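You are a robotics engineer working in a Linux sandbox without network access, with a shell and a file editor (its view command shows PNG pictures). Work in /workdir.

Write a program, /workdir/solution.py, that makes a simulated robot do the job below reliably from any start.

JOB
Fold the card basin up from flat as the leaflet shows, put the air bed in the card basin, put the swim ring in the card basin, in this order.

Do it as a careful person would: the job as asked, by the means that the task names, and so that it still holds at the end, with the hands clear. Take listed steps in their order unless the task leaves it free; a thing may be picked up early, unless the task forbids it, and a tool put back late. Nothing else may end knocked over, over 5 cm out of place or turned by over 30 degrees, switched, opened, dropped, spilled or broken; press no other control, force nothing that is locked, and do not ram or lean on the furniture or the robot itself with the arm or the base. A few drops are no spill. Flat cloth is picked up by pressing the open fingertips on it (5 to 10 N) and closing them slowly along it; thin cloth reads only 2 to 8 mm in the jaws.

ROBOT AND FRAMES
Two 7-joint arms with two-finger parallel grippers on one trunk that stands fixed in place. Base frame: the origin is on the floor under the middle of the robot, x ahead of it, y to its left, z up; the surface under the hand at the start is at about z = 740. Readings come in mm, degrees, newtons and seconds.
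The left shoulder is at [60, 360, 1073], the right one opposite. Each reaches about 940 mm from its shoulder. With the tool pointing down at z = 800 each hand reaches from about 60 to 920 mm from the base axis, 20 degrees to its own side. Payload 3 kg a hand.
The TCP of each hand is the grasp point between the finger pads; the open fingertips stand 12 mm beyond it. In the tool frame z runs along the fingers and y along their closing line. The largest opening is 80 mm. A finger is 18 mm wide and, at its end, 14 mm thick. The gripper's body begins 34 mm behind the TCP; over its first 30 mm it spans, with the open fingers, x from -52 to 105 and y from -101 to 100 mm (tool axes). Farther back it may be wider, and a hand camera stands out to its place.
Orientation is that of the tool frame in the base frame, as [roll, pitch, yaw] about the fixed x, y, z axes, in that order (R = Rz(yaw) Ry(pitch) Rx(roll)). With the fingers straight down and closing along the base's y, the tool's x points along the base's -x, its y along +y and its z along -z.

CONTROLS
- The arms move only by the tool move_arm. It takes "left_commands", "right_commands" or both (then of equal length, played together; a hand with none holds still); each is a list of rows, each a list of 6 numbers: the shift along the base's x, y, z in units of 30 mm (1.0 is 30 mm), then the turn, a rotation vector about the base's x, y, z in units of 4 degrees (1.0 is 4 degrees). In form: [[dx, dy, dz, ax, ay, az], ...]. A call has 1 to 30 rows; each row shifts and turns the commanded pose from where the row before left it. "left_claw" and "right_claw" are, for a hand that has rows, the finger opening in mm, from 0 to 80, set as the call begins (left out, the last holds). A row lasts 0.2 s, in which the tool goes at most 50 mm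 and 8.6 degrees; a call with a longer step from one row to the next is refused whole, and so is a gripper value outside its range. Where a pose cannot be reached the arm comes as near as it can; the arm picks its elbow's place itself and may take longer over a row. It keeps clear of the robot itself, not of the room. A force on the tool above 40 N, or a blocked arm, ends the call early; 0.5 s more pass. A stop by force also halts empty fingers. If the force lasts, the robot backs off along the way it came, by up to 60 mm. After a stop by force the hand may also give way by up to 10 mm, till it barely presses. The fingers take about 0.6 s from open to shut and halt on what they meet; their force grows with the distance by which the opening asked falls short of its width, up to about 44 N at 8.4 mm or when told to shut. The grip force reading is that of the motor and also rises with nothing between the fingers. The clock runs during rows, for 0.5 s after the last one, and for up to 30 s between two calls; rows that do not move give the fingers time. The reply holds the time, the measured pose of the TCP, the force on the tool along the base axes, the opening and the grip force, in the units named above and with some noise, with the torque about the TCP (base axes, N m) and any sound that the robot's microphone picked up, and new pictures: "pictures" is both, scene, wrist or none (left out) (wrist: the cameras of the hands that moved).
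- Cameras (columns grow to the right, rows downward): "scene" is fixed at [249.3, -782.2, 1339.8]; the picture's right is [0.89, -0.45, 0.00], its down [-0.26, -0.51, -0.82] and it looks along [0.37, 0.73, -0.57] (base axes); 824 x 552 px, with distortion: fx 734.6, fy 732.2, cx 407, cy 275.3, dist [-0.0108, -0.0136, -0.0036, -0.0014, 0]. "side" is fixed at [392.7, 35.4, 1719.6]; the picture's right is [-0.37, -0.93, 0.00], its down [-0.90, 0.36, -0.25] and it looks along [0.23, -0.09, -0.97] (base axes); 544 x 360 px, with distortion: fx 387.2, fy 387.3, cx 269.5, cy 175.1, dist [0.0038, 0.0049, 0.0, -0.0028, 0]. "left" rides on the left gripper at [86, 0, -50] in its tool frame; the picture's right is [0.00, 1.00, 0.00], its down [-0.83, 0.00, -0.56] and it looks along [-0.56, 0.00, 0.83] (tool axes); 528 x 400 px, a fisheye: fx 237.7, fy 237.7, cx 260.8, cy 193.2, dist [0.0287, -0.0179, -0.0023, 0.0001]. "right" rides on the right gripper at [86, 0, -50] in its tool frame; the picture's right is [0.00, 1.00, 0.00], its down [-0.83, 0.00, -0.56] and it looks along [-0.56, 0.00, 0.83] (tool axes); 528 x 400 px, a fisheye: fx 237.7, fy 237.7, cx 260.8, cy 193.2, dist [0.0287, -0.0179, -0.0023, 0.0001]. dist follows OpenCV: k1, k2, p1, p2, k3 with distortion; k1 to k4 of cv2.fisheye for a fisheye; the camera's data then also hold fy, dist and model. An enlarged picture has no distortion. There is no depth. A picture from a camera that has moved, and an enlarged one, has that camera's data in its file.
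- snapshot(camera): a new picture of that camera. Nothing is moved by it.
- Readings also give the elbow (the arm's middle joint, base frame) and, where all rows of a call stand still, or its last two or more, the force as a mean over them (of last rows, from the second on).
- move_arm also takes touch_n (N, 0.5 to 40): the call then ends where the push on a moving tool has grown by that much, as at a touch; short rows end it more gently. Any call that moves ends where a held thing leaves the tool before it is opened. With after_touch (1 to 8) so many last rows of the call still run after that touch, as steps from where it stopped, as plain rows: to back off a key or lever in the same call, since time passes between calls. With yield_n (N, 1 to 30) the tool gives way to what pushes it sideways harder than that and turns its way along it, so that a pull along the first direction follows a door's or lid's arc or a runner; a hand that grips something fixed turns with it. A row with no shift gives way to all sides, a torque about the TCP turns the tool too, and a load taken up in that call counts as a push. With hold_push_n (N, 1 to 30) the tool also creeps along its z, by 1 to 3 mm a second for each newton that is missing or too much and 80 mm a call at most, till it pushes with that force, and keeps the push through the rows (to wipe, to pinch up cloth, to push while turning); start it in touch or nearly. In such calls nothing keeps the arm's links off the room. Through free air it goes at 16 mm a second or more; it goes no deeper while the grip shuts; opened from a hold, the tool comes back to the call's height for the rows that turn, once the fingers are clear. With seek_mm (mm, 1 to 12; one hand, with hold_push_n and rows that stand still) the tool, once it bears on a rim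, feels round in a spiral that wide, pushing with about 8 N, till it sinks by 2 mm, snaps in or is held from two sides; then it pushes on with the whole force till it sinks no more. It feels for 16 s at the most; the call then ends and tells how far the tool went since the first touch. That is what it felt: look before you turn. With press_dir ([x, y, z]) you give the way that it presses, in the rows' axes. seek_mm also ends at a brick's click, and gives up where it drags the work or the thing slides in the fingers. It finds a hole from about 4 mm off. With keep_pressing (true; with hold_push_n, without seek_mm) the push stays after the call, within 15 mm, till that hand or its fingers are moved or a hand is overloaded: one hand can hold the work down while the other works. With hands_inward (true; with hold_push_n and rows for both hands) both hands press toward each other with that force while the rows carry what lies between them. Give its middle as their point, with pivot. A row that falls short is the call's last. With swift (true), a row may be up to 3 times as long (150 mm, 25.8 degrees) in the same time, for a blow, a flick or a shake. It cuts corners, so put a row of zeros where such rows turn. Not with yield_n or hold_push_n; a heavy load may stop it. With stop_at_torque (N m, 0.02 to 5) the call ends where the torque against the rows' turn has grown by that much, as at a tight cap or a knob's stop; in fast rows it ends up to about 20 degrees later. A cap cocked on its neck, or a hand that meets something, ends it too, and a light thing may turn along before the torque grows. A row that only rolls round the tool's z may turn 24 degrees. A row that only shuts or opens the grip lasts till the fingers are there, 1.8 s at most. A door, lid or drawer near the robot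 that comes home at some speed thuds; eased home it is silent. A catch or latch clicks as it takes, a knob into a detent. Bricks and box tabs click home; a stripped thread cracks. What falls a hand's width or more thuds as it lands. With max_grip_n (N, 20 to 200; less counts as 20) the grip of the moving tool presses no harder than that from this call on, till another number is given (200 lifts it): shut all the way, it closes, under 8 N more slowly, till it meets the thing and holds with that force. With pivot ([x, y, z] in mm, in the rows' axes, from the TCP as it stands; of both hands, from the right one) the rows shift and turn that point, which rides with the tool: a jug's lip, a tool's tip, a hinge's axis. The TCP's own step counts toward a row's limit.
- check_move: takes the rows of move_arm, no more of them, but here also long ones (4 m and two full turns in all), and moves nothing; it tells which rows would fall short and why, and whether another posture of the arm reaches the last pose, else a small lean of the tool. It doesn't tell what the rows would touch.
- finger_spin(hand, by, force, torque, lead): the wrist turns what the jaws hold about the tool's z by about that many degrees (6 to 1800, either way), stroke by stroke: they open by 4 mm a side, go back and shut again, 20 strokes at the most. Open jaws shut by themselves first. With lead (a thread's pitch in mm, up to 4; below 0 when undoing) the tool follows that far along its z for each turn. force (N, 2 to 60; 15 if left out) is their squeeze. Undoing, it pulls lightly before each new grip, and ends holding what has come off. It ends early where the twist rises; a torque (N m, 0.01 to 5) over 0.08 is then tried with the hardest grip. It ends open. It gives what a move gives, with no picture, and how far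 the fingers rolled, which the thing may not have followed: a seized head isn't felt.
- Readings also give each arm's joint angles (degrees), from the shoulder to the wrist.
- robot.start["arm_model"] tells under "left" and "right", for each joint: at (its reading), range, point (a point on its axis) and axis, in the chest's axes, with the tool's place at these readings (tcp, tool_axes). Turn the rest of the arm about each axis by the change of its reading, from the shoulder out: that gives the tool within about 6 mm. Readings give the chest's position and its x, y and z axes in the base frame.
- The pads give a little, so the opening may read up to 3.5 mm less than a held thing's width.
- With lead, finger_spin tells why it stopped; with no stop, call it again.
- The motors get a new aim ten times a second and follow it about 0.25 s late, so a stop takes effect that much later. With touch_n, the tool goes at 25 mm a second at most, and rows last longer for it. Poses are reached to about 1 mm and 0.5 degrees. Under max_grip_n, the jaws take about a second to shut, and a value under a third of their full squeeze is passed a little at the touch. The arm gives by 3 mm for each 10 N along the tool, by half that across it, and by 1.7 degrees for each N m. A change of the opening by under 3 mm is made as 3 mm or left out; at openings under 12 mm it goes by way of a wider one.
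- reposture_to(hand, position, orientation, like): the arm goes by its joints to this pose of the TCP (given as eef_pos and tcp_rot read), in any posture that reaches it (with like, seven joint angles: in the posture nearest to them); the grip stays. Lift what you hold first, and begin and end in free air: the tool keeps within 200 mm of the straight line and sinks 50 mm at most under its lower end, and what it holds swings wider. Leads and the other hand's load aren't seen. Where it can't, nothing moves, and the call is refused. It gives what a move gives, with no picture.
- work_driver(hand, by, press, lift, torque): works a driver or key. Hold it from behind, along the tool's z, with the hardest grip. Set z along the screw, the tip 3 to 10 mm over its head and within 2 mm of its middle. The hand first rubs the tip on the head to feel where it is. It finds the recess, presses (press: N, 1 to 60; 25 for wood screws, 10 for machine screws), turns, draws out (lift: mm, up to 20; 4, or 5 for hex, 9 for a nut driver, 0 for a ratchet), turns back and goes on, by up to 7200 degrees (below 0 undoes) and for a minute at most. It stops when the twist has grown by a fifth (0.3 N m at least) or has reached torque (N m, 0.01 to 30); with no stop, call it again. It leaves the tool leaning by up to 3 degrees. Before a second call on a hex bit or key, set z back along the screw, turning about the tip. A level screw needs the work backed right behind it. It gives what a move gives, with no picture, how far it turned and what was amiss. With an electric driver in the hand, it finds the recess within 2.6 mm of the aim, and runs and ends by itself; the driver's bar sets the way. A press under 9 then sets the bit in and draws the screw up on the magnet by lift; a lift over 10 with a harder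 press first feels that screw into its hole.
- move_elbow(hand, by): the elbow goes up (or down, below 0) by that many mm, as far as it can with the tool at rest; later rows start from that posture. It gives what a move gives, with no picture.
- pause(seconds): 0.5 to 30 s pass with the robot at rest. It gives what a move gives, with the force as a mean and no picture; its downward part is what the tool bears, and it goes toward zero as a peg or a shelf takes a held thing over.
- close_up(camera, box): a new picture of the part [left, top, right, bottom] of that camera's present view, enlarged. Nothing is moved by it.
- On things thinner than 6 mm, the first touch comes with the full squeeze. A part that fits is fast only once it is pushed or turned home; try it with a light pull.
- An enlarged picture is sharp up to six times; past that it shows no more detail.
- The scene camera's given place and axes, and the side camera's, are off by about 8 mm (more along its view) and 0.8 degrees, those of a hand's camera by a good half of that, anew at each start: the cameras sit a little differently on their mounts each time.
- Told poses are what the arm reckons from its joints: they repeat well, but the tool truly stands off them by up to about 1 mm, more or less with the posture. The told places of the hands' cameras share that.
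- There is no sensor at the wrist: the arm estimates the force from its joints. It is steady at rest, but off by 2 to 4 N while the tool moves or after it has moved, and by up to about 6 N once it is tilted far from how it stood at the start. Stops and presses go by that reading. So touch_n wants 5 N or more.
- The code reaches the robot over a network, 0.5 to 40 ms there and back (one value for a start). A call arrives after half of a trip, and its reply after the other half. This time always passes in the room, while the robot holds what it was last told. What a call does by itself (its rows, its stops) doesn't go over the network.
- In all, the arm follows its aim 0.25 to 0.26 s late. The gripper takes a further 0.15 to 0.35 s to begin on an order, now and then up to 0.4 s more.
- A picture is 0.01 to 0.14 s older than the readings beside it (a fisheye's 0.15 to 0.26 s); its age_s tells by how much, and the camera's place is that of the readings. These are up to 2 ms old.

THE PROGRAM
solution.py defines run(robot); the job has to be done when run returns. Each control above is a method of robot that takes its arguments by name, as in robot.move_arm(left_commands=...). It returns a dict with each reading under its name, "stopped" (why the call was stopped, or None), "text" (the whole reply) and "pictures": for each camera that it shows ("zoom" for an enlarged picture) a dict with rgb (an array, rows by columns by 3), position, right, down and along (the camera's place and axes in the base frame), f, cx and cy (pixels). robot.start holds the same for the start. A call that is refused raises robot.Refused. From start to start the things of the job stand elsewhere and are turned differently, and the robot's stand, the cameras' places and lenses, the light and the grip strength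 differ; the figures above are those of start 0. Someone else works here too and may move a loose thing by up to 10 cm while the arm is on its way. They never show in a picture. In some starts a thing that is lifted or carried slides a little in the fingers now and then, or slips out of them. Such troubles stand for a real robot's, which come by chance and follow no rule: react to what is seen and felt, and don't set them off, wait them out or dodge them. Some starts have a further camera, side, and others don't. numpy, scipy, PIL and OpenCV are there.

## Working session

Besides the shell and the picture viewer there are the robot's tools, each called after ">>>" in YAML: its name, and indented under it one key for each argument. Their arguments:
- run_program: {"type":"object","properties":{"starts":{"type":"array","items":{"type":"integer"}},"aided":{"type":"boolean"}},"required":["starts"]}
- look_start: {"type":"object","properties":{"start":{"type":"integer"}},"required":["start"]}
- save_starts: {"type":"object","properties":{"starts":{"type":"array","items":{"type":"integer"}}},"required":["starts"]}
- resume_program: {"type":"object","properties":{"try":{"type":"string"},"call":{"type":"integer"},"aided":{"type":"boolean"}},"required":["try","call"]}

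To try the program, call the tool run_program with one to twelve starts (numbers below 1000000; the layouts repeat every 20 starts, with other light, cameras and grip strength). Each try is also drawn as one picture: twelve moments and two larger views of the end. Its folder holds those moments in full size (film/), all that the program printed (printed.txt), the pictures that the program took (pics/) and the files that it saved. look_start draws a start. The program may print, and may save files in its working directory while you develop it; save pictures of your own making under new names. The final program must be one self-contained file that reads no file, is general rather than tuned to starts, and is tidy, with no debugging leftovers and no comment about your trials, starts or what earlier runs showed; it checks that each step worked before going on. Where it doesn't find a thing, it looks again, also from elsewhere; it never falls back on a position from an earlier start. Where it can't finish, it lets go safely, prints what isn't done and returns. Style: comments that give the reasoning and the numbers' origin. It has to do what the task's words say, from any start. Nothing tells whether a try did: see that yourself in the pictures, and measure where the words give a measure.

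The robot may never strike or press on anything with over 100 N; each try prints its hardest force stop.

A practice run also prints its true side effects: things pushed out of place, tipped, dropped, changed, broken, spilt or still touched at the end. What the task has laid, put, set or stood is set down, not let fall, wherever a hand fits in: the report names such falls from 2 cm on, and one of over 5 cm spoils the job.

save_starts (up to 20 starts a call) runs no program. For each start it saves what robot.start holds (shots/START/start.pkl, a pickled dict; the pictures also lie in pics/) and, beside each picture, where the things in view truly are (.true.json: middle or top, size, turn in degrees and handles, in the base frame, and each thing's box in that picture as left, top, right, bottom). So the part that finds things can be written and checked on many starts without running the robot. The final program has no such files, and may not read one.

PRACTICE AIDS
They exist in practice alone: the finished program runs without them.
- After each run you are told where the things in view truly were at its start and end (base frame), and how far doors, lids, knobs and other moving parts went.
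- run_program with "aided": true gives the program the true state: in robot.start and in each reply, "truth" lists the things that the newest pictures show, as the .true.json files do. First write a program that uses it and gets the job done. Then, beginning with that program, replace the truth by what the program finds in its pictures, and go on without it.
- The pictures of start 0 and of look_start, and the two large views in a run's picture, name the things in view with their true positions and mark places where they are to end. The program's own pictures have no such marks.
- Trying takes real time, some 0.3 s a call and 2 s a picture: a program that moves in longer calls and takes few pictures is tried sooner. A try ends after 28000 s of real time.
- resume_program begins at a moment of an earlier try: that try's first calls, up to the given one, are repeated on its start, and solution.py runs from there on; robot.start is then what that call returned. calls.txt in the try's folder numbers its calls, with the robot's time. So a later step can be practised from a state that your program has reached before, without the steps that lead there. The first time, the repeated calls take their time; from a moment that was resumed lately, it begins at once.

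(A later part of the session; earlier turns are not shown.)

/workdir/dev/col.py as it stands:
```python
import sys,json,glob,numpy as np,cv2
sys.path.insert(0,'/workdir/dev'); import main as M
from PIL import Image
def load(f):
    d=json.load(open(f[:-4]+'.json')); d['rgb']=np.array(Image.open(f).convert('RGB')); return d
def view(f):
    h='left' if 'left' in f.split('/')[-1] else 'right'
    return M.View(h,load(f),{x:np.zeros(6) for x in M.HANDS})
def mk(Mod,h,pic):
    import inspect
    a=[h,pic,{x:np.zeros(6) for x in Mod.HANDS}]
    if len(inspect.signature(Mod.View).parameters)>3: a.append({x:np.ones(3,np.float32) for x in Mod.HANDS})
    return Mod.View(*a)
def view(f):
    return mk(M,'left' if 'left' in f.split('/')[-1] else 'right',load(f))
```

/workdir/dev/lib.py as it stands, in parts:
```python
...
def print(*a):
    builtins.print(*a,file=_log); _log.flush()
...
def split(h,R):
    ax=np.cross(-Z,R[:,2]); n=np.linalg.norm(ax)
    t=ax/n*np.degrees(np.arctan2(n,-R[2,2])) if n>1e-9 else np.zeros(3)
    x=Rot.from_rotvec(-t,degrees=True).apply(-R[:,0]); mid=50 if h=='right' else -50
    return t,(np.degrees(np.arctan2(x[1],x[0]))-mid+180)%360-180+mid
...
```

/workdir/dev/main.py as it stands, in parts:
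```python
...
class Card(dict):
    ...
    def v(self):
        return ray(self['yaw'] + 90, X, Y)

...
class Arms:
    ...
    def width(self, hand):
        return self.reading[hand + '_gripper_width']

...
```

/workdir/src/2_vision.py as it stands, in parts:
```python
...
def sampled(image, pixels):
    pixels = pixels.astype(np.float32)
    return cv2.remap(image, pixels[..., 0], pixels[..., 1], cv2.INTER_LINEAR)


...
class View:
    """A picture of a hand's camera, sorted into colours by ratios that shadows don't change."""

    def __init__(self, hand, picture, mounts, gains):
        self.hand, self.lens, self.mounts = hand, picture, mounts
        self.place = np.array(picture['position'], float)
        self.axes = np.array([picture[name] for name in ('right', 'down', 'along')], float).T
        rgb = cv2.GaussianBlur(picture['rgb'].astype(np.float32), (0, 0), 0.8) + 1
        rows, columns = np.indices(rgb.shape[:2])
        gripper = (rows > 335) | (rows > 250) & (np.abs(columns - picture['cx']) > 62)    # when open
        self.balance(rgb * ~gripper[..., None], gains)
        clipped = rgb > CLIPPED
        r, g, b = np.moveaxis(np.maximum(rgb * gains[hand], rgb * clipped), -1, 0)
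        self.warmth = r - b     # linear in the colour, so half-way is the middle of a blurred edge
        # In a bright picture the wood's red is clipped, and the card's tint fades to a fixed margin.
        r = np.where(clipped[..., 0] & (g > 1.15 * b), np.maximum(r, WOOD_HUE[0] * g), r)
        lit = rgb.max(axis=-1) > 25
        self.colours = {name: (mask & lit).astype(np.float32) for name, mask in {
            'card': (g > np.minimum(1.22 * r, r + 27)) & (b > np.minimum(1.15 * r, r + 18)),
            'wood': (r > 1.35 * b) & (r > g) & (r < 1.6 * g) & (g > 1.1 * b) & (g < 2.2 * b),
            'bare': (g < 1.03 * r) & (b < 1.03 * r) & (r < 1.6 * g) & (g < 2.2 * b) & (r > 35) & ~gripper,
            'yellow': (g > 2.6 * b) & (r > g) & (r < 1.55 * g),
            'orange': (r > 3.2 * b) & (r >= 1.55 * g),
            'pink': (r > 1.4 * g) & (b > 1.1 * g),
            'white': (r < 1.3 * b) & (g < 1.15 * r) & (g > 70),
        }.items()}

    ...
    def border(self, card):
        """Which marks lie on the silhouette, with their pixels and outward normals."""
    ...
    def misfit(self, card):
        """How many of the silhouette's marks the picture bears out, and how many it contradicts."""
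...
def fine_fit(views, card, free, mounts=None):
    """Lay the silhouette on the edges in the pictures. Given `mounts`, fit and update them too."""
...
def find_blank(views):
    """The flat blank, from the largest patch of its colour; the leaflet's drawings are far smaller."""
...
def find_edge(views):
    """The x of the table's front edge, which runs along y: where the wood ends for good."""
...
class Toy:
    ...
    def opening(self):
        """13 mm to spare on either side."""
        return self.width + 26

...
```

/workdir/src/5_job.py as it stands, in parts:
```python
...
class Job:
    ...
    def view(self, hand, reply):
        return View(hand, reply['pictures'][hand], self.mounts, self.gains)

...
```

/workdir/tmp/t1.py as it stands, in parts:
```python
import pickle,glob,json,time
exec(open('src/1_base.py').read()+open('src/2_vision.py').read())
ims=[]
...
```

>>> run_program:
  starts: [1055,1062,1013,1040,1068,1034]

```text
start 1055: the program ran to its end; ended at 652 s after 373 calls; force stops 1, the hardest at 40 N; side effects: none; picture: runs/092_start1055/film.png
truly, at the start (base frame, mm): card basin middle [541.0, -100.0, 741.0], turned -106.0 degrees; air bed middle [524.0, -408.0, 749.0], turned -74.0 degrees; card basin top [545.0, -101.0, 742.0], turned -106.0 degrees; swim ring middle [545.0, 237.0, 749.0], turned -88.0 degrees; card basin left front ear middle [489.0, 49.0, 741.0], turned to 0.0 degrees (shut 90.0, open 0.0); card basin left inner wall middle [590.0, 69.0, 741.0], turned to 0.0 degrees (shut 90.0, open 0.0); card basin left wall top middle [582.0, 44.0, 741.0], turned to 0.0 degrees (shut 90.0, open 0.0); card basin left outer wall middle [575.0, 20.0, 741.0], turned to 0.0 degrees (shut 90.0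, open 0.0); card basin left back ear middle [664.0, -1.0, 741.0], turned to 0.0 degrees (shut 90.0, open 0.0); card basin front wall middle [452.0, -74.0, 741.0], turned to 0.0 degrees (shut 90.0, open 0.0); card basin right inner wall middle [492.0, -269.0, 741.0], turned to 0.0 degrees (shut 90.0, open 0.0); card basin right wall top middle [499.0, -244.0, 741.0], turned to 0.0 degrees (shut 90.0, open 0.0); card basin right back ear middle [592.0, -249.0, 741.0], turned to 0.0 degrees (shut 90.0, open 0.0); card basin right outer wall middle [506.0, -220.0, 741.0], turned to 0.0 degrees (shut 90.0, open 0.0); card basin right front ear middle [418.0, -198.0, 741.0], turned to 0.0 degrees (shut 90.0, open 0.0); card basin back wall middle [629.0, -125.0, 741.0], turned to -0.0 degrees (shut 90.0, open 0.0)
truly, at the end (base frame, mm): card basin middle [426.0, 19.0, 741.0], turned 90.0 degrees; air bed middle [427.0, -15.0, 751.0], turned -90.0 degrees; card basin top [422.0, 19.0, 742.0], turned 90.0 degrees; swim ring middle [427.0, 62.0, 751.0], turned -177.0 degrees; card basin left wall top middle [426.0, -79.0, 788.0], turned to 89.1 degrees (shut 90.0, open 0.0); card basin right wall top middle [426.0, 118.0, 788.0], turned to 89.1 degrees (shut 90.0, open 0.0); card basin left outer wall middle [426.0, -82.0, 765.0], turned to 89.4 degrees (shut 90.0, open 0.0); card basin right outer wall middle [426.0, 120.0, 765.0], turned to 89.4 degrees (shut 90.0, open 0.0); card basin left front ear middle [465.0, -79.0, 763.0], turned to 89.6 degrees (shut 90.0, open 0.0); card basin right front ear middle [464.0, 118.0, 763.0], turned to 89.6 degrees (shut 90.0, open 0.0); card basin left inner wall middle [426.0, -76.0, 765.0], turned to 90.0 degrees (shut 90.0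, open 0.0); card basin right inner wall middle [426.0, 115.0, 765.0], turned to 90.0 degrees (shut 90.0, open 0.0); card basin left back ear middle [388.0, -79.0, 763.0], turned to 89.6 degrees (shut 90.0, open 0.0); card basin right back ear middle [387.0, 118.0, 763.0], turned to 89.6 degrees (shut 90.0, open 0.0); card basin front wall middle [495.0, 20.0, 765.0], turned to 89.3 degrees (shut 90.0, open 0.0); card basin back wall middle [357.0, 19.0, 765.0], turned to 89.3 degrees (shut 90.0, open 0.0)
truly, parts that move: card basin left front ear turns from 90 (shut) to 0 (open) degrees: 0 at the start, -10 to 153 on the way, 89.6 at the end; card basin left inner wall turns from 90 (shut) to 0 (open) degrees: 0 at the start, 0 to 95.1 on the way, 90 at the end; card basin left wall top turns from 90 (shut) to 0 (open) degrees: 0 at the start, 0 to 103.9 on the way, 89.1 at the end; card basin left outer wall turns from 90 (shut) to 0 (open) degrees: 0 at the start, 0 to 90.5 on the way, 89.4 at the end; card basin left back ear turns from 90 (shut) to 0 (open) degrees: 0 at the start, -11 to 151.7 on the way, 89.6 at the end; card basin front wall turns from 90 (shut) to 0 (open) degrees: 0 at the start, 0 to 145.7 on the way, 89.3 at the end; card basin right inner wall turns from 90 (shut) to 0 (open) degrees: 0 at the start, 0 to 100.7 on the way, 90 at the end; card basin right wall top turns from 90 (shut) to 0 (open) degrees: 0 at the start, 0 to 103.9 on the way, 89.1 at the end
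Done: the basin is folded, with the air bed and the swim ring in it.

start 1062: the program ran to its end; ended at 35 s after 33 calls; force stops 0; side effects: none; picture: runs/092_start1062/film.png
truly, at the start (base frame, mm): card basin middle [615.0, -84.0, 741.0], turned -155.0 degrees; air bed middle [629.0, -306.0, 749.0], turned -117.0 degrees; card basin top [616.0, -88.0, 742.0], turned -155.0 degrees; swim ring middle [654.0, 296.0, 749.0], turned -113.0 degrees; card basin right back ear middle [536.0, -220.0, 741.0], turned to 0.0 degrees (shut 90.0, open 0.0); card basin right outer wall middle [501.0, -136.0, 741.0], turned to 0.0 degrees (shut 90.0, open 0.0); card basin right wall top middle [478.0, -147.0, 741.0], turned to 0.0 degrees (shut 90.0, open 0.0); card basin back wall middle [653.0, -168.0, 741.0], turned to -0.0 degrees (shut 90.0, open 0.0); card basin right inner wall middle [455.0, -158.0, 741.0], turned to 0.0 degrees (shut 90.0, open 0.0); card basin right front ear middle [460.0, -56.0, 741.0], turned to 0.0 degrees (shut 90.0, open 0.0); card basin left front ear middle [693.0, 52.0, 741.0], turned to 0.0 degrees (shut 90.0, open 0.0); card basin front wall middle [576.0, -1.0, 741.0], turned to 0.0 degrees (shut 90.0, open 0.0); card basin left back ear middle [769.0, -113.0, 741.0], turned to 0.0 degrees (shut 90.0, open 0.0); card basin left outer wall middle [728.0, -32.0, 741.0], turned to 0.0 degrees (shut 90.0, open 0.0); card basin left wall top middle [751.0, -21.0, 741.0], turned to 0.0 degrees (shut 90.0, open 0.0); card basin left inner wall middle [774.0, -11.0, 741.0], turned to 0.0 degrees (shut 90.0, open 0.0)
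truly, at the end (base frame, mm): card basin middle [615.0, -84.0, 741.0], turned -155.0 degrees; air bed middle [629.0, -306.0, 749.0], turned -117.0 degrees; card basin top [616.0, -88.0, 742.0], turned -155.0 degrees; swim ring middle [654.0, 296.0, 749.0], turned -113.0 degrees; card basin right back ear middle [536.0, -220.0, 741.0], turned to 0.0 degrees (shut 90.0, open 0.0); card basin left front ear middle [693.0, 52.0, 741.0], turned to 0.0 degrees (shut 90.0, open 0.0); card basin front wall middle [576.0, -1.0, 741.0], turned to 0.0 degrees (shut 90.0, open 0.0); card basin back wall middle [653.0, -168.0, 741.0], turned to -0.0 degrees (shut 90.0, open 0.0); card basin right outer wall middle [501.0, -136.0, 741.0], turned to 0.0 degrees (shut 90.0, open 0.0); card basin right wall top middle [478.0, -147.0, 741.0], turned to 0.0 degrees (shut 90.0, open 0.0); card basin right inner wall middle [455.0, -158.0, 741.0], turned to 0.0 degrees (shut 90.0, open 0.0); card basin left outer wall middle [728.0, -32.0, 741.0], turned to 0.0 degrees (shut 90.0, open 0.0); card basin left wall top middle [751.0, -21.0, 741.0], turned to 0.0 degrees (shut 90.0, open 0.0); card basin left inner wall middle [774.0, -11.0, 741.0], turned to 0.0 degrees (shut 90.0, open 0.0); card basin right front ear middle [460.0, -56.0, 741.0], turned to 0.0 degrees (shut 90.0, open 0.0); card basin left back ear middle [769.0, -113.0, 741.0], turned to 0.0 degrees (shut 90.0, open 0.0)
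truly, parts that move: card basin right back ear turns from 90 (shut) to 0 (open) degrees: 0 at the start, 0 to 0 on the way, 0 at the end; card basin right outer wall turns from 90 (shut) to 0 (open) degrees: 0 at the start, 0 to 0 on the way, 0 at the end; card basin right wall top turns from 90 (shut) to 0 (open) degrees: 0 at the start, 0 to 0 on the way, 0 at the end; card basin back wall turns from 90 (shut) to 0 (open) degrees: -0 at the start, -0 to -0 on the way, -0 at the end; card basin right inner wall turns from 90 (shut) to 0 (open) degrees: 0 at the start, 0 to 0 on the way, 0 at the end; card basin right front ear turns from 90 (shut) to 0 (open) degrees: 0 at the start, 0 to 0 on the way, 0 at the end; card basin left front ear turns from 90 (shut) to 0 (open) degrees: 0 at the start, 0 to 0 on the way, 0 at the end; card basin front wall turns from 90 (shut) to 0 (open) degrees: 0 at the start, 0 to 0 on the way, 0 at the end
Stopped: the blank or the table's edge was not found. Not done: fold the card basin, put the air bed in it, put the swim ring in it

start 1013: the program ran to its end; ended at 720 s after 414 calls; force stops 0; side effects: none; picture: runs/092_start1013/film.png
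truly, at the start (base frame, mm): card basin middle [613.0, -105.0, 741.0], turned 44.0 degrees; air bed middle [694.0, -391.0, 749.0], turned 180.0 degrees; card basin top [610.0, -102.0, 742.0], turned 44.0 degrees; swim ring middle [652.0, 183.0, 749.0], turned -121.0 degrees; card basin right back ear middle [643.0, 50.0, 741.0], turned to 0.0 degrees (shut 90.0, open 0.0); card basin back wall middle [549.0, -38.0, 741.0], turned to -0.0 degrees (shut 90.0, open 0.0); card basin right inner wall middle [740.0, 17.0, 741.0], turned to 0.0 degrees (shut 90.0, open 0.0); card basin right wall top middle [721.0, 0.0, 741.0], turned to 0.0 degrees (shut 90.0, open 0.0); card basin right outer wall middle [703.0, -18.0, 741.0], turned to 0.0 degrees (shut 90.0, open 0.0); card basin right front ear middle [769.0, -81.0, 741.0], turned to 0.0 degrees (shut 90.0, open 0.0); card basin left back ear middle [458.0, -128.0, 741.0], turned to 0.0 degrees (shut 90.0, open 0.0)
truly, at the end (base frame, mm): card basin middle [519.0, 20.0, 741.0], turned -89.0 degrees; air bed middle [518.0, -14.0, 751.0], turned 91.0 degrees; card basin top [523.0, 20.0, 742.0], turned -89.0 degrees; swim ring middle [518.0, 67.0, 751.0], turned 150.0 degrees; card basin right wall top middle [520.0, -78.0, 788.0], turned to 88.2 degrees (shut 90.0, open 0.0); card basin left wall top middle [517.0, 119.0, 788.0], turned to 89.8 degrees (shut 90.0, open 0.0); card basin right outer wall middle [520.0, -81.0, 765.0], turned to 89.5 degrees (shut 90.0, open 0.0); card basin left outer wall middle [517.0, 121.0, 765.0], turned to 89.5 degrees (shut 90.0, open 0.0); card basin right front ear middle [481.0, -79.0, 763.0], turned to 89.6 degrees (shut 90.0, open 0.0); card basin right inner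 wall middle [520.0, -76.0, 765.0], turned to 92.3 degrees (shut 90.0, open 0.0); card basin left inner wall middle [517.0, 117.0, 765.0], turned to 90.6 degrees (shut 90.0, open 0.0); card basin left front ear middle [479.0, 119.0, 763.0], turned to 89.6 degrees (shut 90.0, open 0.0); card basin left back ear middle [556.0, 119.0, 763.0], turned to 89.6 degrees (shut 90.0, open 0.0); card basin right back ear middle [558.0, -78.0, 763.0], turned to 89.6 degrees (shut 90.0, open 0.0); card basin front wall middle [450.0, 20.0, 765.0], turned to 89.3 degrees (shut 90.0, open 0.0); card basin back wall middle [587.0, 21.0, 765.0], turned to 89.3 degrees (shut 90.0, open 0.0)
truly, parts that move: card basin right back ear turns from 90 (shut) to 0 (open) degrees: 0 at the start, -8.9 to 152.7 on the way, 89.6 at the end; card basin back wall turns from 90 (shut) to 0 (open) degrees: -0 at the start, -0 to 145.2 on the way, 89.3 at the end; card basin right inner wall turns from 90 (shut) to 0 (open) degrees: 0 at the start, 0 to 105 on the way, 92.3 at the end; card basin right wall top turns from 90 (shut) to 0 (open) degrees: 0 at the start, 0 to 103.9 on the way, 88.2 at the end; card basin right outer wall turns from 90 (shut) to 0 (open) degrees: 0 at the start, -0.1 to 90.5 on the way, 89.5 at the end; card basin right front ear turns from 90 (shut) to 0 (open) degrees: 0 at the start, -10.3 to 152.6 on the way, 89.6 at the end; card basin left back ear turns from 90 (shut) to 0 (open) degrees: 0 at the start, -8.9 to 152.2 on the way, 89.6 at the end; card basin left wall top turns from 90 (shut) to 0 (open) degrees: 0 at the start, 0 to 103.7 on the way, 89.8 at the end
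Done: the basin is folded, with the air bed and the swim ring in it.

start 1040: the program ran to its end; ended at 685 s after 390 calls; force stops 0; side effects: none; picture: runs/092_start1040/film.png
truly, at the start (base frame, mm): card basin middle [687.0, -103.0, 741.0], turned -135.0 degrees; air bed middle [637.0, -419.0, 749.0], turned 126.0 degrees; card basin top [690.0, -106.0, 742.0], turned -135.0 degrees; swim ring middle [621.0, 143.0, 749.0], turned -82.0 degrees; card basin left front ear middle [715.0, 52.0, 741.0], turned to 0.0 degrees (shut 90.0, open 0.0); card basin front wall middle [622.0, -37.0, 741.0], turned to 0.0 degrees (shut 90.0, open 0.0); card basin right inner wall middle [562.0, -226.0, 741.0], turned to 0.0 degrees (shut 90.0, open 0.0); card basin right wall top middle [580.0, -208.0, 741.0], turned to 0.0 degrees (shut 90.0, open 0.0); card basin right back ear middle [659.0, -258.0, 741.0], turned to 0.0 degrees (shut 90.0, open 0.0); card basin right outer wall middle [598.0, -190.0, 741.0], turned to 0.0 degrees (shut 90.0, open 0.0); card basin left outer wall middle [776.0, -16.0, 741.0], turned to 0.0 degrees (shut 90.0, open 0.0); card basin left wall top middle [794.0, 3.0, 741.0], turned to 0.0 degrees (shut 90.0, open 0.0); card basin left inner wall middle [812.0, 20.0, 741.0], turned to 0.0 degrees (shut 90.0, open 0.0); card basin right front ear middle [532.0, -129.0, 741.0], turned to 0.0 degrees (shut 90.0, open 0.0); card basin left back ear middle [842.0, -77.0, 741.0], turned to 0.0 degrees (shut 90.0, open 0.0); card basin back wall middle [752.0, -169.0, 741.0], turned to -0.0 degrees (shut 90.0, open 0.0)
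truly, at the end (base frame, mm): card basin middle [520.0, 17.0, 741.0], turned 92.0 degrees; air bed middle [519.0, -17.0, 751.0], turned 92.0 degrees; card basin top [516.0, 17.0, 742.0], turned 92.0 degrees; swim ring middle [518.0, 62.0, 751.0], turned -170.0 degrees; card basin left wall top middle [523.0, -82.0, 788.0], turned to 89.0 degrees (shut 90.0, open 0.0); card basin right wall top middle [517.0, 115.0, 788.0], turned to 88.4 degrees (shut 90.0, open 0.0); card basin left outer wall middle [523.0, -84.0, 765.0], turned to 89.4 degrees (shut 90.0, open 0.0); card basin left back ear middle [485.0, -83.0, 763.0], turned to 89.6 degrees (shut 90.0, open 0.0); card basin right outer wall middle [517.0, 118.0, 765.0], turned to 89.4 degrees (shut 90.0, open 0.0); card basin left inner wall middle [523.0, -79.0, 765.0], turned to 90.1 degrees (shut 90.0, open 0.0); card basin right inner wall middle [517.0, 112.0, 765.0], turned to 90.8 degrees (shut 90.0, open 0.0); card basin right back ear middle [479.0, 114.0, 763.0], turned to 89.6 degrees (shut 90.0, open 0.0); card basin right front ear middle [556.0, 116.0, 763.0], turned to 89.6 degrees (shut 90.0, open 0.0); card basin left front ear middle [562.0, -81.0, 763.0], turned to 89.6 degrees (shut 90.0, open 0.0); card basin back wall middle [452.0, 15.0, 765.0], turned to 89.3 degrees (shut 90.0, open 0.0); card basin front wall middle [589.0, 19.0, 765.0], turned to 89.3 degrees (shut 90.0, open 0.0)
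truly, parts that move: card basin left front ear turns from 90 (shut) to 0 (open) degrees: 0 at the start, -7.1 to 152.5 on the way, 89.6 at the end; card basin front wall turns from 90 (shut) to 0 (open) degrees: 0 at the start, 0 to 144.3 on the way, 89.3 at the end; card basin right inner wall turns from 90 (shut) to 0 (open) degrees: 0 at the start, 0 to 96.3 on the way, 90.8 at the end; card basin right wall top turns from 90 (shut) to 0 (open) degrees: 0 at the start, 0 to 104.1 on the way, 88.4 at the end; card basin right back ear turns from 90 (shut) to 0 (open) degrees: 0 at the start, -9 to 149.4 on the way, 89.6 at the end; card basin right outer wall turns from 90 (shut) to 0 (open) degrees: 0 at the start, 0 to 90.5 on the way, 89.4 at the end; card basin left outer wall turns from 90 (shut) to 0 (open) degrees: 0 at the start, 0 to 90.5 on the way, 89.4 at the end; card basin left wall top turns from 90 (shut) to 0 (open) degrees: 0 at the start, 0 to 103.6 on the way, 89 at the end
Done: the basin is folded, with the air bed and the swim ring in it.

start 1068: the program ran to its end; ended at 681 s after 398 calls; force stops 1, the hardest at 50 N; side effects: none; picture: runs/092_start1068/film.png
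truly, at the start (base frame, mm): card basin middle [586.0, -117.0, 741.0], turned -82.0 degrees; air bed middle [667.0, -374.0, 749.0], turned 164.0 degrees; card basin top [590.0, -116.0, 742.0], turned -82.0 degrees; swim ring middle [665.0, 217.0, 749.0], turned -96.0 degrees; card basin right inner wall middle [610.0, -291.0, 741.0], turned to 0.0 degrees (shut 90.0, open 0.0); card basin right front ear middle [514.0, -256.0, 741.0], turned to 0.0 degrees (shut 90.0, open 0.0); card basin right wall top middle [607.0, -265.0, 741.0], turned to 0.0 degrees (shut 90.0, open 0.0); card basin right outer wall middle [603.0, -240.0, 741.0], turned to 0.0 degrees (shut 90.0, open 0.0); card basin left inner wall middle [562.0, 58.0, 741.0], turned to 0.0 degrees (shut 90.0, open 0.0); card basin left wall top middle [566.0, 32.0, 741.0], turned to 0.0 degrees (shut 90.0, open 0.0); card basin left back ear middle [658.0, 23.0, 741.0], turned to 0.0 degrees (shut 90.0, open 0.0); card basin right back ear middle [694.0, -232.0, 741.0], turned to 0.0 degrees (shut 90.0, open 0.0); card basin left outer wall middle [569.0, 7.0, 741.0], turned to 0.0 degrees (shut 90.0, open 0.0); card basin left front ear middle [479.0, -1.0, 741.0], turned to 0.0 degrees (shut 90.0, open 0.0); card basin front wall middle [495.0, -129.0, 741.0], turned to 0.0 degrees (shut 90.0, open 0.0); tower staircase middle [775.0, -600.0, 775.0], turned -90.0 degrees
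truly, at the end (base frame, mm): card basin middle [517.0, 25.0, 741.0], turned 91.0 degrees; air bed middle [516.0, -9.0, 751.0], turned 91.0 degrees; card basin top [513.0, 25.0, 742.0], turned 91.0 degrees; swim ring middle [515.0, 67.0, 751.0], turned 172.0 degrees; card basin left wall top middle [519.0, -74.0, 788.0], turned to 88.3 degrees (shut 90.0, open 0.0); card basin right wall top middle [514.0, 124.0, 788.0], turned to 88.5 degrees (shut 90.0, open 0.0); card basin left outer wall middle [519.0, -76.0, 765.0], turned to 89.4 degrees (shut 90.0, open 0.0); card basin left back ear middle [481.0, -75.0, 763.0], turned to 89.6 degrees (shut 90.0, open 0.0); card basin right outer wall middle [514.0, 126.0, 765.0], turned to 89.4 degrees (shut 90.0, open 0.0); card basin left inner wall middle [519.0, -71.0, 765.0], turned to 91.0 degrees (shut 90.0, open 0.0); card basin right inner wall middle [514.0, 121.0, 765.0], turned to 90.6 degrees (shut 90.0, open 0.0); card basin right back ear middle [476.0, 122.0, 763.0], turned to 89.6 degrees (shut 90.0, open 0.0); card basin right front ear middle [553.0, 124.0, 763.0], turned to 89.6 degrees (shut 90.0, open 0.0); card basin left front ear middle [558.0, -73.0, 763.0], turned to 89.6 degrees (shut 90.0, open 0.0); card basin back wall middle [448.0, 23.0, 765.0], turned to 89.3 degrees (shut 90.0, open 0.0); card basin front wall middle [585.0, 26.0, 765.0], turned to 89.3 degrees (shut 90.0, open 0.0)
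truly, parts that move: card basin right inner wall turns from 90 (shut) to 0 (open) degrees: 0 at the start, 0 to 98.7 on the way, 90.6 at the end; card basin right front ear turns from 90 (shut) to 0 (open) degrees: 0 at the start, -9 to 152.4 on the way, 89.6 at the end; card basin right wall top turns from 90 (shut) to 0 (open) degrees: 0 at the start, 0 to 103.5 on the way, 88.5 at the end; card basin right outer wall turns from 90 (shut) to 0 (open) degrees: 0 at the start, 0 to 90.5 on the way, 89.4 at the end; card basin left inner wall turns from 90 (shut) to 0 (open) degrees: 0 at the start, 0 to 105 on the way, 91 at the end; card basin left wall top turns from 90 (shut) to 0 (open) degrees: 0 at the start, 0 to 104.1 on the way, 88.3 at the end; card basin left back ear turns from 90 (shut) to 0 (open) degrees: 0 at the start, -10.7 to 151.9 on the way, 89.6 at the end; card basin right back ear turns from 90 (shut) to 0 (open) degrees: 0 at the start, -10.7 to 150.7 on the way, 89.6 at the end
lift the second long wall: stopped in row 1 (left hand): the force on the tool passed its limit at 50 N (the readings are from after the stop); the commanded pose is now the measured one
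Done: the basin is folded, with the air bed and the swim ring in it.

start 1034: the program ran to its end; ended at 676 s after 389 calls; force stops 0; side effects: none; picture: runs/092_start1034/film.png
truly, at the start (base frame, mm): card basin middle [587.0, -91.0, 741.0], turned 89.0 degrees; air bed middle [606.0, -419.0, 749.0], turned -4.0 degrees; card basin top [583.0, -91.0, 742.0], turned 89.0 degrees; swim ring middle [623.0, 168.0, 749.0], turned -88.0 degrees; card basin left back ear middle [493.0, -217.0, 741.0], turned to 0.0 degrees (shut 90.0, open 0.0); card basin right inner wall middle [591.0, 85.0, 741.0], turned to 0.0 degrees (shut 90.0, open 0.0); card basin left inner wall middle [583.0, -267.0, 741.0], turned to 0.0 degrees (shut 90.0, open 0.0); card basin right wall top middle [590.0, 59.0, 741.0], turned to 0.0 degrees (shut 90.0, open 0.0); card basin left wall top middle [583.0, -241.0, 741.0], turned to 0.0 degrees (shut 90.0, open 0.0); card basin right front ear middle [680.0, 35.0, 741.0], turned to 0.0 degrees (shut 90.0, open 0.0); card basin left outer wall middle [584.0, -215.0, 741.0], turned to 0.0 degrees (shut 90.0, open 0.0); card basin right outer wall middle [590.0, 33.0, 741.0], turned to 0.0 degrees (shut 90.0, open 0.0); card basin right back ear middle [499.0, 40.0, 741.0], turned to 0.0 degrees (shut 90.0, open 0.0); card basin back wall middle [495.0, -89.0, 741.0], turned to -0.0 degrees (shut 90.0, open 0.0); card basin left front ear middle [674.0, -222.0, 741.0], turned to 0.0 degrees (shut 90.0, open 0.0); card basin front wall middle [679.0, -93.0, 741.0], turned to 0.0 degrees (shut 90.0, open 0.0)
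truly, at the end (base frame, mm): card basin middle [526.0, 20.0, 741.0], turned -91.0 degrees; air bed middle [525.0, -18.0, 751.0], turned -91.0 degrees; card basin top [530.0, 19.0, 742.0], turned -91.0 degrees; swim ring middle [527.0, 63.0, 751.0], turned -179.0 degrees; card basin right wall top middle [523.0, -79.0, 788.0], turned to 88.5 degrees (shut 90.0, open 0.0); card basin left wall top middle [528.0, 118.0, 788.0], turned to 88.6 degrees (shut 90.0, open 0.0); card basin right outer wall middle [523.0, -81.0, 765.0], turned to 89.4 degrees (shut 90.0, open 0.0); card basin left outer wall middle [528.0, 121.0, 765.0], turned to 89.4 degrees (shut 90.0, open 0.0); card basin left front ear middle [489.0, 119.0, 763.0], turned to 89.6 degrees (shut 90.0, open 0.0); card basin right inner wall middle [524.0, -76.0, 765.0], turned to 90.6 degrees (shut 90.0, open 0.0); card basin right front ear middle [485.0, -78.0, 763.0], turned to 89.6 degrees (shut 90.0, open 0.0); card basin left inner wall middle [528.0, 115.0, 765.0], turned to 90.5 degrees (shut 90.0, open 0.0); card basin right back ear middle [562.0, -80.0, 763.0], turned to 89.6 degrees (shut 90.0, open 0.0); card basin left back ear middle [566.0, 117.0, 763.0], turned to 89.6 degrees (shut 90.0, open 0.0); card basin front wall middle [457.0, 21.0, 765.0], turned to 89.3 degrees (shut 90.0, open 0.0); card basin back wall middle [594.0, 18.0, 765.0], turned to 89.3 degrees (shut 90.0, open 0.0)
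truly, parts that move: card basin left back ear turns from 90 (shut) to 0 (open) degrees: 0 at the start, -10.2 to 152.7 on the way, 89.6 at the end; card basin right inner wall turns from 90 (shut) to 0 (open) degrees: 0 at the start, 0 to 105.2 on the way, 90.6 at the end; card basin left inner wall turns from 90 (shut) to 0 (open) degrees: 0 at the start, 0 to 94.9 on the way, 90.5 at the end; card basin right wall top turns from 90 (shut) to 0 (open) degrees: 0 at the start, 0 to 103.8 on the way, 88.5 at the end; card basin left wall top turns from 90 (shut) to 0 (open) degrees: 0 at the start, 0 to 103.9 on the way, 88.6 at the end; card basin right front ear turns from 90 (shut) to 0 (open) degrees: 0 at the start, -13.6 to 153.7 on the way, 89.6 at the end; card basin left outer wall turns from 90 (shut) to 0 (open) degrees: 0 at the start, -0.2 to 90.5 on the way, 89.4 at the end; card basin right outer wall turns from 90 (shut) to 0 (open) degrees: 0 at the start, 0 to 90.5 on the way, 89.4 at the end
Done: the basin is folded, with the air bed and the swim ring in it.
```

```bash
cd /workdir && ls runs/092_start1062/pics/*.png | xargs -n1 basename | tr '\n' ' '; cat > dev/surv.py <<'E'
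import sys,glob,numpy as np
sys.path.insert(0,'/workdir/dev'); import col, main as M
def hand(f): return 'left' if 'left' in f.split('/')[-1] else 'right'
def survey(d,rounds=3,verbose=True):
    fs=sorted(f for f in glob.glob(d+'/pics/*.png') if ('left' in f or 'right' in f.split('/')[-1]) and '/000_' not in f)
    mounts={h:np.zeros(6) for h in M.HANDS}; gains={h:np.ones(3,np.float32) for h in M.HANDS}
    for k in range(rounds):
        vs=[M.View(hand(f),col.load(f),mounts,gains) for f in fs[4*k:4*k+4]]
        card=M.find_blank(vs[:2]); card=M.fine_fit(vs,card,M.PLACE,mounts)
        print(d,[round(float(card[k]),1) for k in M.PLACE],'edge',M.find_edge(vs),[v.misfit(card) for v in vs],[len(v.border(card)[0]) for v in vs])
if __name__=='__main__':
    for d in sys.argv[2:]: survey(d,int(sys.argv[1]))
E
python3 dev/surv.py 3 runs/092_start1062; python3 dev/surv.py 1 runs/092_start10{55,13,40,68,34} runs/087_start*
```

```text
000_left.png 000_right.png 000_scene.png 000_side.png 003_left.png 004_right.png 012_left.png 013_right.png 016_left.png 017_right.png 025_left.png 026_right.png 029_left.png 030_right.png 038_left.png 039_right.png runs/092_start1062 [616.8, -84.6, -65.1] edge 431.44061962134253 [(184, 2), (181, 10), (175, 28), (157, 10)] [232, 237, 230, 230]
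runs/092_start1062 [616.6, -84.4, -64.9] edge 432.09963099630994 [(199, 0), (198, 0), (173, 29), (157, 20)] [233, 230, 232, 231]
runs/092_start1062 [616.6, -84.3, -64.8] edge 432.0404411764706 [(198, 0), (199, 0), (177, 29), (156, 20)] [228, 231, 230, 231]
runs/092_start1055 [541.0, -99.6, -16.1] edge 332.9193548387097 [(226, 0), (227, 0), (220, 0), (201, 2)] [234, 235, 235, 238]
runs/092_start1013 [613.9, -104.2, -45.9] edge 431.1517027863777 [(207, 1), (212, 0), (188, 7), (190, 11)] [234, 239, 230, 234]
runs/092_start1040 [686.6, -102.2, -45.4] edge 430.0828729281768 [(202, 3), (205, 7), (206, 10), (196, 0)] [229, 237, 233, 235]
runs/092_start1068 [585.9, -116.2, 7.9] edge 430.34896551724137 [(222, 0), (226, 0), (204, 2), (222, 0)] [234, 230, 236, 239]
runs/092_start1034 [587.0, -91.0, -1.6] edge 431.24444444444447 [(227, 0), (228, 0), (232, 0), (216, 0)] [232, 231, 236, 235]
runs/087_start203 [568.6, -105.7, 2.2] edge 333.13385826771656 [(225, 0), (229, 0), (220, 0), (233, 0)] [234, 236, 236, 236]
runs/087_start217 [540.1, 9.2, -39.8] edge 379.86971830985914 [(198, 0), (197, 0), (185, 5), (178, 0)] [230, 236, 231, 235]
```

```bash
cd /workdir && cat > /tmp/d.py <<'E'
import sys,glob,numpy as np,cv2
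sys.path.insert(0,'/workdir/dev'); import col, main as M
from PIL import Image
d='runs/092_start1062/pics/'; fs=[d+x for x in ('016_left.png','017_right.png','025_left.png','026_right.png')]
mounts={h:np.zeros(6) for h in M.HANDS}; gains={h:np.ones(3,np.float32) for h in M.HANDS}
vs=[M.View('left' if 'left' in f else 'right',col.load(f),mounts,gains) for f in fs]
card=M.fine_fit(vs,M.find_blank(vs[:2]),M.PLACE,mounts)
out=[]
for f,v in zip(fs[2:],vs[2:]):
    im=col.load(f)['rgb'].copy(); im=cv2.resize(im,None,fx=1.5,fy=1.5)
    _,px,n=v.border(card); bes=px[:,None]+np.array([-3.,3.])[:,None]*n[:,None]
    cy,wd=(M.sampled(v.colours[k],bes)>0.5 for k in('card','wood'))
    for p,c,w in zip(px,cy,wd):
        colr=(255,0,0) if w[0] else (255,0,255) if c[1] else (0,160,0) if c[0]&w[1] else (0,0,0)
        cv2.circle(im,tuple((p*1.5).round().astype(int)),2,colr,-1)
    out.append(im)
Image.fromarray(np.hstack(out)).save('/tmp/m.png')
E
python3 /tmp/d.py
```

```text
(no output)
```

View /tmp/m.png

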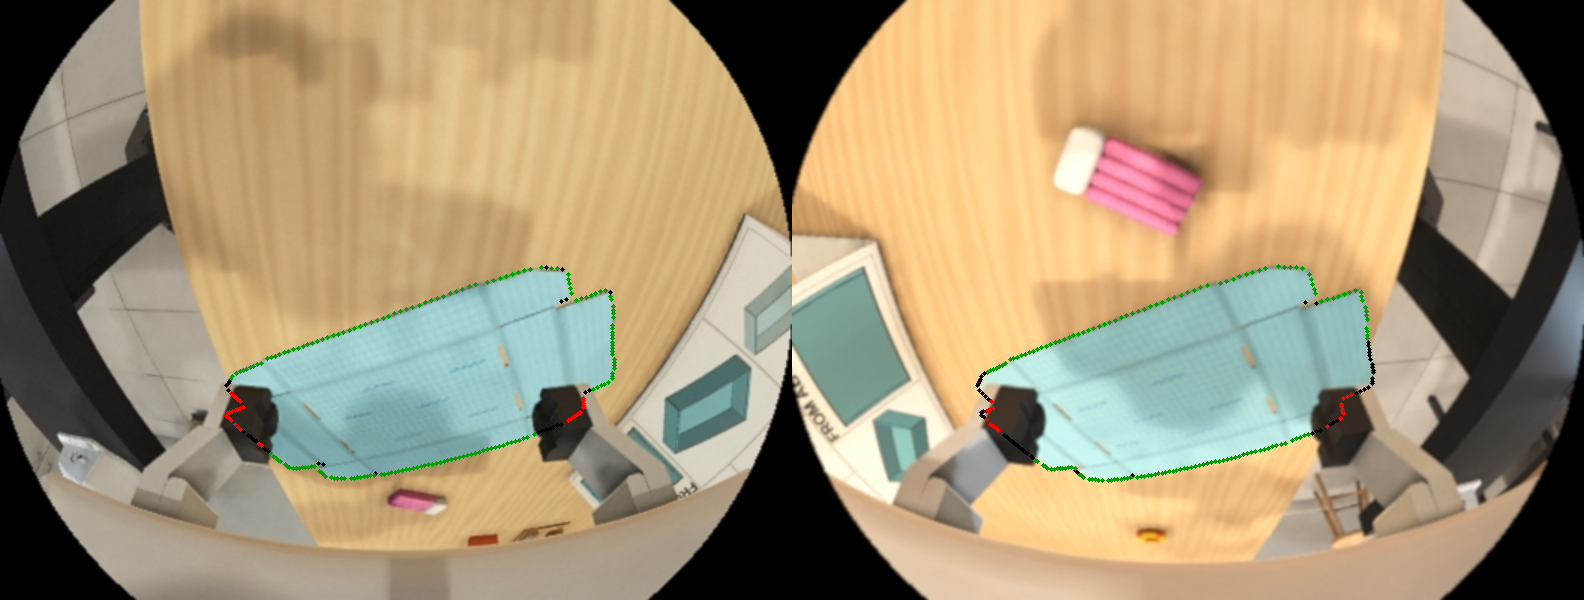

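```bash
cd /workdir && cat dev/wrap.py | head -90; ls runs/086_start43 | head -20; grep -m3 -n -i "look\|astray" runs/086_start43/printed.txt | cut -c1-300
```

```text
"""dev only: logs calls and estimates against truth"""
import sys,pickle,builtins,traceback,time
import numpy as np, kin
import main as M
A=np.array
_log=open('log.txt','w')
def log(*a): builtins.print(*a,file=_log); _log.flush()
M.print=lambda *a: (log('!!',*a),builtins.print(*a))
def I(v): return '('+','.join(f'{x:.0f}'.replace('-0','0') for x in v)+')'
SKIP={'call','move','grip','take_posture','go','views','<listcomp>','<lambda>','achieve','run'}
class Proxy:
    def __init__(s,r): s.r=r; s.start=r.start; s.Refused=r.Refused; s.truth={}; s.n=0; s.note(r.start); s.last=r.start
    def note(s,r):
        for t in r.get('truth') or []:
            if 'top' not in t: s.truth[t['name']]=dict(t,t=r.get('t'))
    def __getattr__(s,name):
        def go(**k):
            who=[f'{f.name}:{f.lineno}' for f in traceback.extract_stack() if f.filename.endswith('main.py') and f.name not in SKIP]
            s.n+=1
            try: r=getattr(s.r,name)(**k)
            except s.Refused as e: log(f'#{s.n}',who[-1:],name,'REFUSED',str(e)[:150]); raise
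            s.note(r); s.last=r
            if name in('move_arm','reposture_to','pause'):
                extra=[l for l in r['text'].split('\n') if not l.startswith(('left_','right_','t:','chest','left joints','right joints','stops so far'))]
                hs=[h for h in M.HANDS if r[h+'_eef_pos'][2]<860 or any(any(abs(x)>1e-6 for x in row) for row in k.get(h+'_commands',[])) or k.get('hand')==h]
                if name!='pause' or extra: log(f"#{s.n} [{r['t']:.0f}] {who[-1] if who else ''}",*[f"{h[0]}:{I(r[h+'_eef_pos'])} F{I(r[h+'_contact_force'])} w{r[h+'_gripper_width']:.1f} s{kin.swivel(h,r[h+'_joint angles']):.0f}{I(r[h+'_joint angles'][3:7])}" for h in hs],('>> '+'|'.join(extra)[:200]) if extra else '')
            return r
        return go
def true_card(p,ref):
    T=p.truth
    if 'card basin' not in T: return None
    t=T['card basin']; yaw=t['yaw']-90; yaw=ref['yaw']+M.wrapped(yaw-ref['yaw'],180)
    c=M.Card(x=t['centre'][0],y=t['centre'][1],yaw=yaw)
    flip=1 if abs(M.wrapped(t['yaw']+90-yaw))<90 else -1
    for n,q in T.items():
        if 'now' not in q or not n.startswith('card basin') or q['t']!=t['t']: continue
        e=flip*(1 if 'left' in n else -1); sd=flip*(1 if 'back' in n else -1)
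        k=('ear',sd,e) if 'ear' in n else ('flap',e,0) if 'outer' in n else ('flap',e,1) if 'top' in n else ('flap',e,2) if 'inner' in n else ('wall',sd)
        c[k]=q['now']
    return c
def show(c):
    g=lambda ks:' '.join(f"{c[k]:.0f}".replace('-0','0') if k in c else '?' for k in ks)
    return f"({c['x']:.1f},{c['y']:.1f},{c['yaw']:.1f}) W {g(M.WALLS)} E {g(M.EARS)} R {g(M.FLAPS[-1])} L {g(M.FLAPS[1])}"
def report(j,what):
    p=j.robot; t=true_card(p,j.card); o=''
    for toy in(j.bed,j.ring):
        q=p.truth.get(toy.name)
        if toy.place is not None: o+=f" {toy.name[-4:]}{I(toy.place[:2])}"+(f"e{I(toy.place[:2]-A(q['centre'][:2]))}" if q else '')
    log(f'== #{p.n} {what} est',show(j.card),o)
    if t: log('        true',show(t))
    pickle.dump(dict(card=dict(j.card),edge=j.edge,mounts=j.mounts,locked=j.locked,creased=j.creased,posture=j.posture,toys=[(y.place,y.yaw) for y in(j.bed,j.ring)],true=t and dict(t)),open(f'state_{p.n:03d}.pkl','wb'))
def hook(name):
    f=getattr(M.Job,name)
    def g(j,*a,**k):
        t0=time.process_time(); r=f(j,*a,**k); report(j,name)
        if name=='survey': log('   edge',j.edge,{h:np.round(m,2).tolist() for h,m in j.mounts.items()})
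        return r
    setattr(M.Job,name,g)
hook('survey'); hook('look')
_mis=M.View.astray
def misfit(v,c):
    r=_mis(v,c)
    if sys._getframe(1).f_code.co_name in ('check_unmoved','<genexpr>'): log('#   unmoved',v.hand,round(float(r),3))
    return r
M.View.astray=misfit
def restore(robot,path):
    d=pickle.load(open(path,'rb')); j=M.Job(Proxy(robot)); j.card=j.expected=M.Card(d['card']); j.edge=d['edge']; j.mounts.update(d['mounts']); j.locked=d['locked']; j.creased=d.get('creased',list(M.CREASES)); j.posture=d['posture']
    for y,(p,a) in zip((j.bed,j.ring),d['toys']): y.place,y.yaw=p,a
    return j
def run(robot):
    try: M.run(Proxy(robot))
    except Exception: log(traceback.format_exc()); raise

def trace(j,fn,minlen=5):
    """play long ways of `fn` waypoint by waypoint and log the truth"""
    mv=j.arms.move
    def move(ways,jaws=None,**o):
        if sys._getframe(1).f_code.co_name==fn and len(ways)==1 and len(*ways.values())>=minlen:
            (h,w),=ways.items()
            for p in w:
                mv({h:[p]},jaws,**o); j.robot.snapshot(camera=h); log('   trace',I(j.arms.reading[h+'_contact_force']),show(true_card(j.robot,j.card)))
        else: mv(ways,jaws,**o)
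    j.arms.move=move
calls.txt
film
film.png
log.txt
pics
printed.txt
solution.py
state_011.pkl
state_033.pkl
state_053.pkl
state_082.pkl
state_110.pkl
state_117.pkl
state_135.pkl
state_153.pkl
state_172.pkl
state_191.pkl
state_210.pkl
state_229.pkl
state_251.pkl
```

```bash
cd /workdir && cp dev/main.py dev/old_main.py && python3 - <<'E'
p='src/2_vision.py'; s=open(p).read()
s=s.replace('''    def __init__(self, hand, picture, mounts, gains):
''','''    def __init__(self, hand, picture, opening, mounts, gains):
''',1)
s=s.replace('''        gripper = (rows > 335) | (rows > 250) & (np.abs(columns - picture['cx']) > 62)    # when open
''','''        # The gripper can reflect the wood's hue. Its pads show one pixel farther out for each mm of opening.
        gripper = (rows > 335) | (rows > 250) & (np.abs(columns - picture['cx']) > opening - 18)
''',1)
s=s.replace("(g > 1.1 * b) & (g < 2.2 * b),\n            'bare'","(g > 1.1 * b) & (g < 2.2 * b) & ~gripper,\n            'bare'",1)
open(p,'w').write(s)
p='src/5_job.py'; s=open(p).read()
s=s.replace("View(hand, reply['pictures'][hand], self.mounts, self.gains)","View(hand, reply['pictures'][hand], self.arms.width(hand), self.mounts, self.gains)",1)
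open(p,'w').write(s)
E
./mk; cat >> dev/col.py <<'E'
def mk(Mod,h,pic,w=80,mounts=None,gains=None):
    import inspect
    n=len(inspect.signature(Mod.View).parameters)
    mounts=mounts or {x:np.zeros(6) for x in Mod.HANDS}; gains=gains or {x:np.ones(3,np.float32) for x in Mod.HANDS}
    return Mod.View(*{3:[h,pic,mounts],4:[h,pic,mounts,gains],5:[h,pic,w,mounts,gains]}[n])
E
sed -i 's/M.View(hand(f),col.load(f),mounts,gains)/col.mk(M,hand(f),col.load(f),80,mounts,gains)/' dev/surv.py
python3 dev/surv.py 3 runs/092_start1062; python3 dev/surv.py 1 runs/092_start10{55,13,40,68,34} runs/087_start*
grep -n -B2 "unmoved\|== " runs/086_start43/log.txt | sed -n 1,24p | cut -c1-170; ls runs/086_start43/pics/*.png | xargs -n1 basename | head -16 | tr '\n' ' '; sed -n 1,20p runs/086_start43/calls.txt | cut -c1-100
```

```text
runs/092_start1062 [616.8, -84.6, -65.1] edge 431.44061962134253 [(173, 0), (162, 0), (143, 0), (132, 0)] [232, 237, 230, 230]
runs/092_start1062 [616.6, -84.4, -64.9] edge 432.09963099630994 [(190, 0), (176, 0), (144, 0), (131, 0)] [233, 230, 232, 231]
runs/092_start1062 [616.6, -84.3, -64.8] edge 432.0404411764706 [(198, 0), (199, 0), (150, 0), (131, 0)] [228, 231, 230, 231]
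runs/092_start1055 [541.0, -99.6, -16.1] edge 332.9193548387097 [(217, 0), (190, 0), (163, 0), (168, 0)] [234, 235, 235, 238]
runs/092_start1013 [613.9, -104.2, -45.9] edge 431.1517027863777 [(197, 0), (172, 0), (153, 0), (140, 0)] [234, 239, 230, 234]
runs/092_start1040 [686.6, -102.2, -45.4] edge 430.0828729281768 [(184, 0), (175, 0), (175, 1), (155, 0)] [229, 237, 233, 235]
runs/092_start1068 [585.9, -116.2, 7.9] edge 430.34896551724137 [(194, 0), (208, 0), (174, 0), (174, 0)] [234, 230, 236, 239]
runs/092_start1034 [587.0, -91.0, -1.6] edge 431.24444444444447 [(198, 0), (207, 0), (148, 0), (176, 0)] [232, 231, 236, 235]
runs/087_start203 [568.6, -105.7, 2.2] edge 333.13385826771656 [(211, 0), (205, 0), (175, 0), (173, 0)] [234, 236, 236, 236]
runs/087_start217 [540.1, 9.2, -39.8] edge 379.86971830985914 [(178, 0), (155, 0), (156, 0), (136, 0)] [230, 236, 231, 235]
4-#7 [10] stand_by:693 l:(544,95,900) F(-1,1,0) w80.0 s59(121,-67,68,-20) 
5-#8 [13] stand_by:693 r:(544,-305,900) F(-1,2,0) w80.0 s36(136,-51,50,-48) 
6:== #11 survey est (568.0,-106.1,2.7) W 0 0 E 0 0 0 0 R 0 0 0 L 0 0 0   bed(601,-361)e(0,1) ring(510,269)e(-3,-4)
--
21-#29 [43] stand_by:693 l:(548,94,900) F(0,1,0) w80.0 s58(120,-66,67,-21) 
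22-#30 [44] stand_by:693 r:(548,-306,900) F(-1,0,0) w80.0 s36(135,-51,50,-49) 
23:== #33 look est (568.1,-106.2,2.6) W 0 0 E 0 0 0 0 R 0 0 0 L 0 0 0   bed(601,-361)e(0,1) ring(462,344)e(-1,0)
--
25-#34 [47] drag:1047 l:(564,28,880) F(0,2,-1) w35.8 s58(110,-67,68,-17) r:(571,-241,881) F(-1,0,2) w36.0 s37(129,-52,50,-43) 
26-#35 [48] press:1010 l:(564,28,844) F(1,3,0) w35.8 s58(110,-69,65,-16) r:(571,-240,844) F(-1,1,1) w36.0 s38(128,-57,47,-40) 
27:#   unmoved left 0.001
28-#38 [51] press:1012 l:(565,29,760) F(2,2,-2) w35.8 s59(107,-76,60,-14) r:(572,-240,760) F(-1,0,0) w36.0 s39(124,-68,42,-35) 
29-#39 [54] press:1013 l:(565,29,754) F(-1,6,12) w35.8 s59(107,-77,59,-14) r:(571,-240,754) F(-4,-4,9) w36.0 s39(124,-69,42,-34) 
30:#   unmoved left 0.0
--
38-#49 [83] stand_by:693 l:(548,94,900) F(2,2,2) w80.0 s57(121,-66,67,-21) 
39-#50 [84] stand_by:693 r:(548,-306,899) F(-2,1,2) w80.0 s41(135,-55,53,-46) 
40:== #53 look est (413.0,52.1,0.3) W 0 0 E 0 0 0 0 R 0 0 0 L 0 0 0   bed(602,-361)e(1,1) ring(462,344)e(-1,0)
--
42-#54 [90] scoop:1096 r:(319,-4,784) F(2,3,1) w80.0 s30(145,-104,50,49) 
43-#55 [92] press:1010 l:(412,107,844) F(1,4,1) w76.0 s55(143,-75,58,-5) r:(319,-4,784) F(2,3,1) w80.0 s30(145,-104,50,49) 
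44:#   unmoved left 0.003
45-#58 [94] press:1012 l:(412,107,760) F(1,1,0) w76.0 s56(139,-87,53,0) r:(319,-4,784) F(1,2,2) w80.0 s30(145,-104,50,49) 
46-#59 [98] press:1013 l:(413,107,754) F(-2,8,19) w76.0 s55(139,-88,52,0) r:(319,-4,784) F(1,3,2) w80.0 s30(145,-104,50,49) 
000_left.png 000_right.png 000_scene.png 000_side.png 003_left.png 004_right.png 012_left.png 013_right.png 017_left.png 031_left.png 032_right.png 039_left.png 040_right.png 045_left.png 050_left.png 065_left.png 1 2.4 s move_arm
2 3.4 s pause
3 3.4 s snapshot
4 3.4 s snapshot
5 4.4 s move_arm
6 7.3 s move_arm
7 10.0 s reposture_to
8 13.0 s reposture_to
9 14.0 s pause
10 14.0 s snapshot
11 14.0 s snapshot
12 17.6 s move_arm
13 18.6 s pause
14 18.6 s snapshot
15 19.8 s move_arm
16 25.9 s move_arm
17 27.9 s move_arm
18 28.6 s move_arm
19 30.9 s move_arm
20 33.3 s move_armxargs: basename: terminated by signal 13
```

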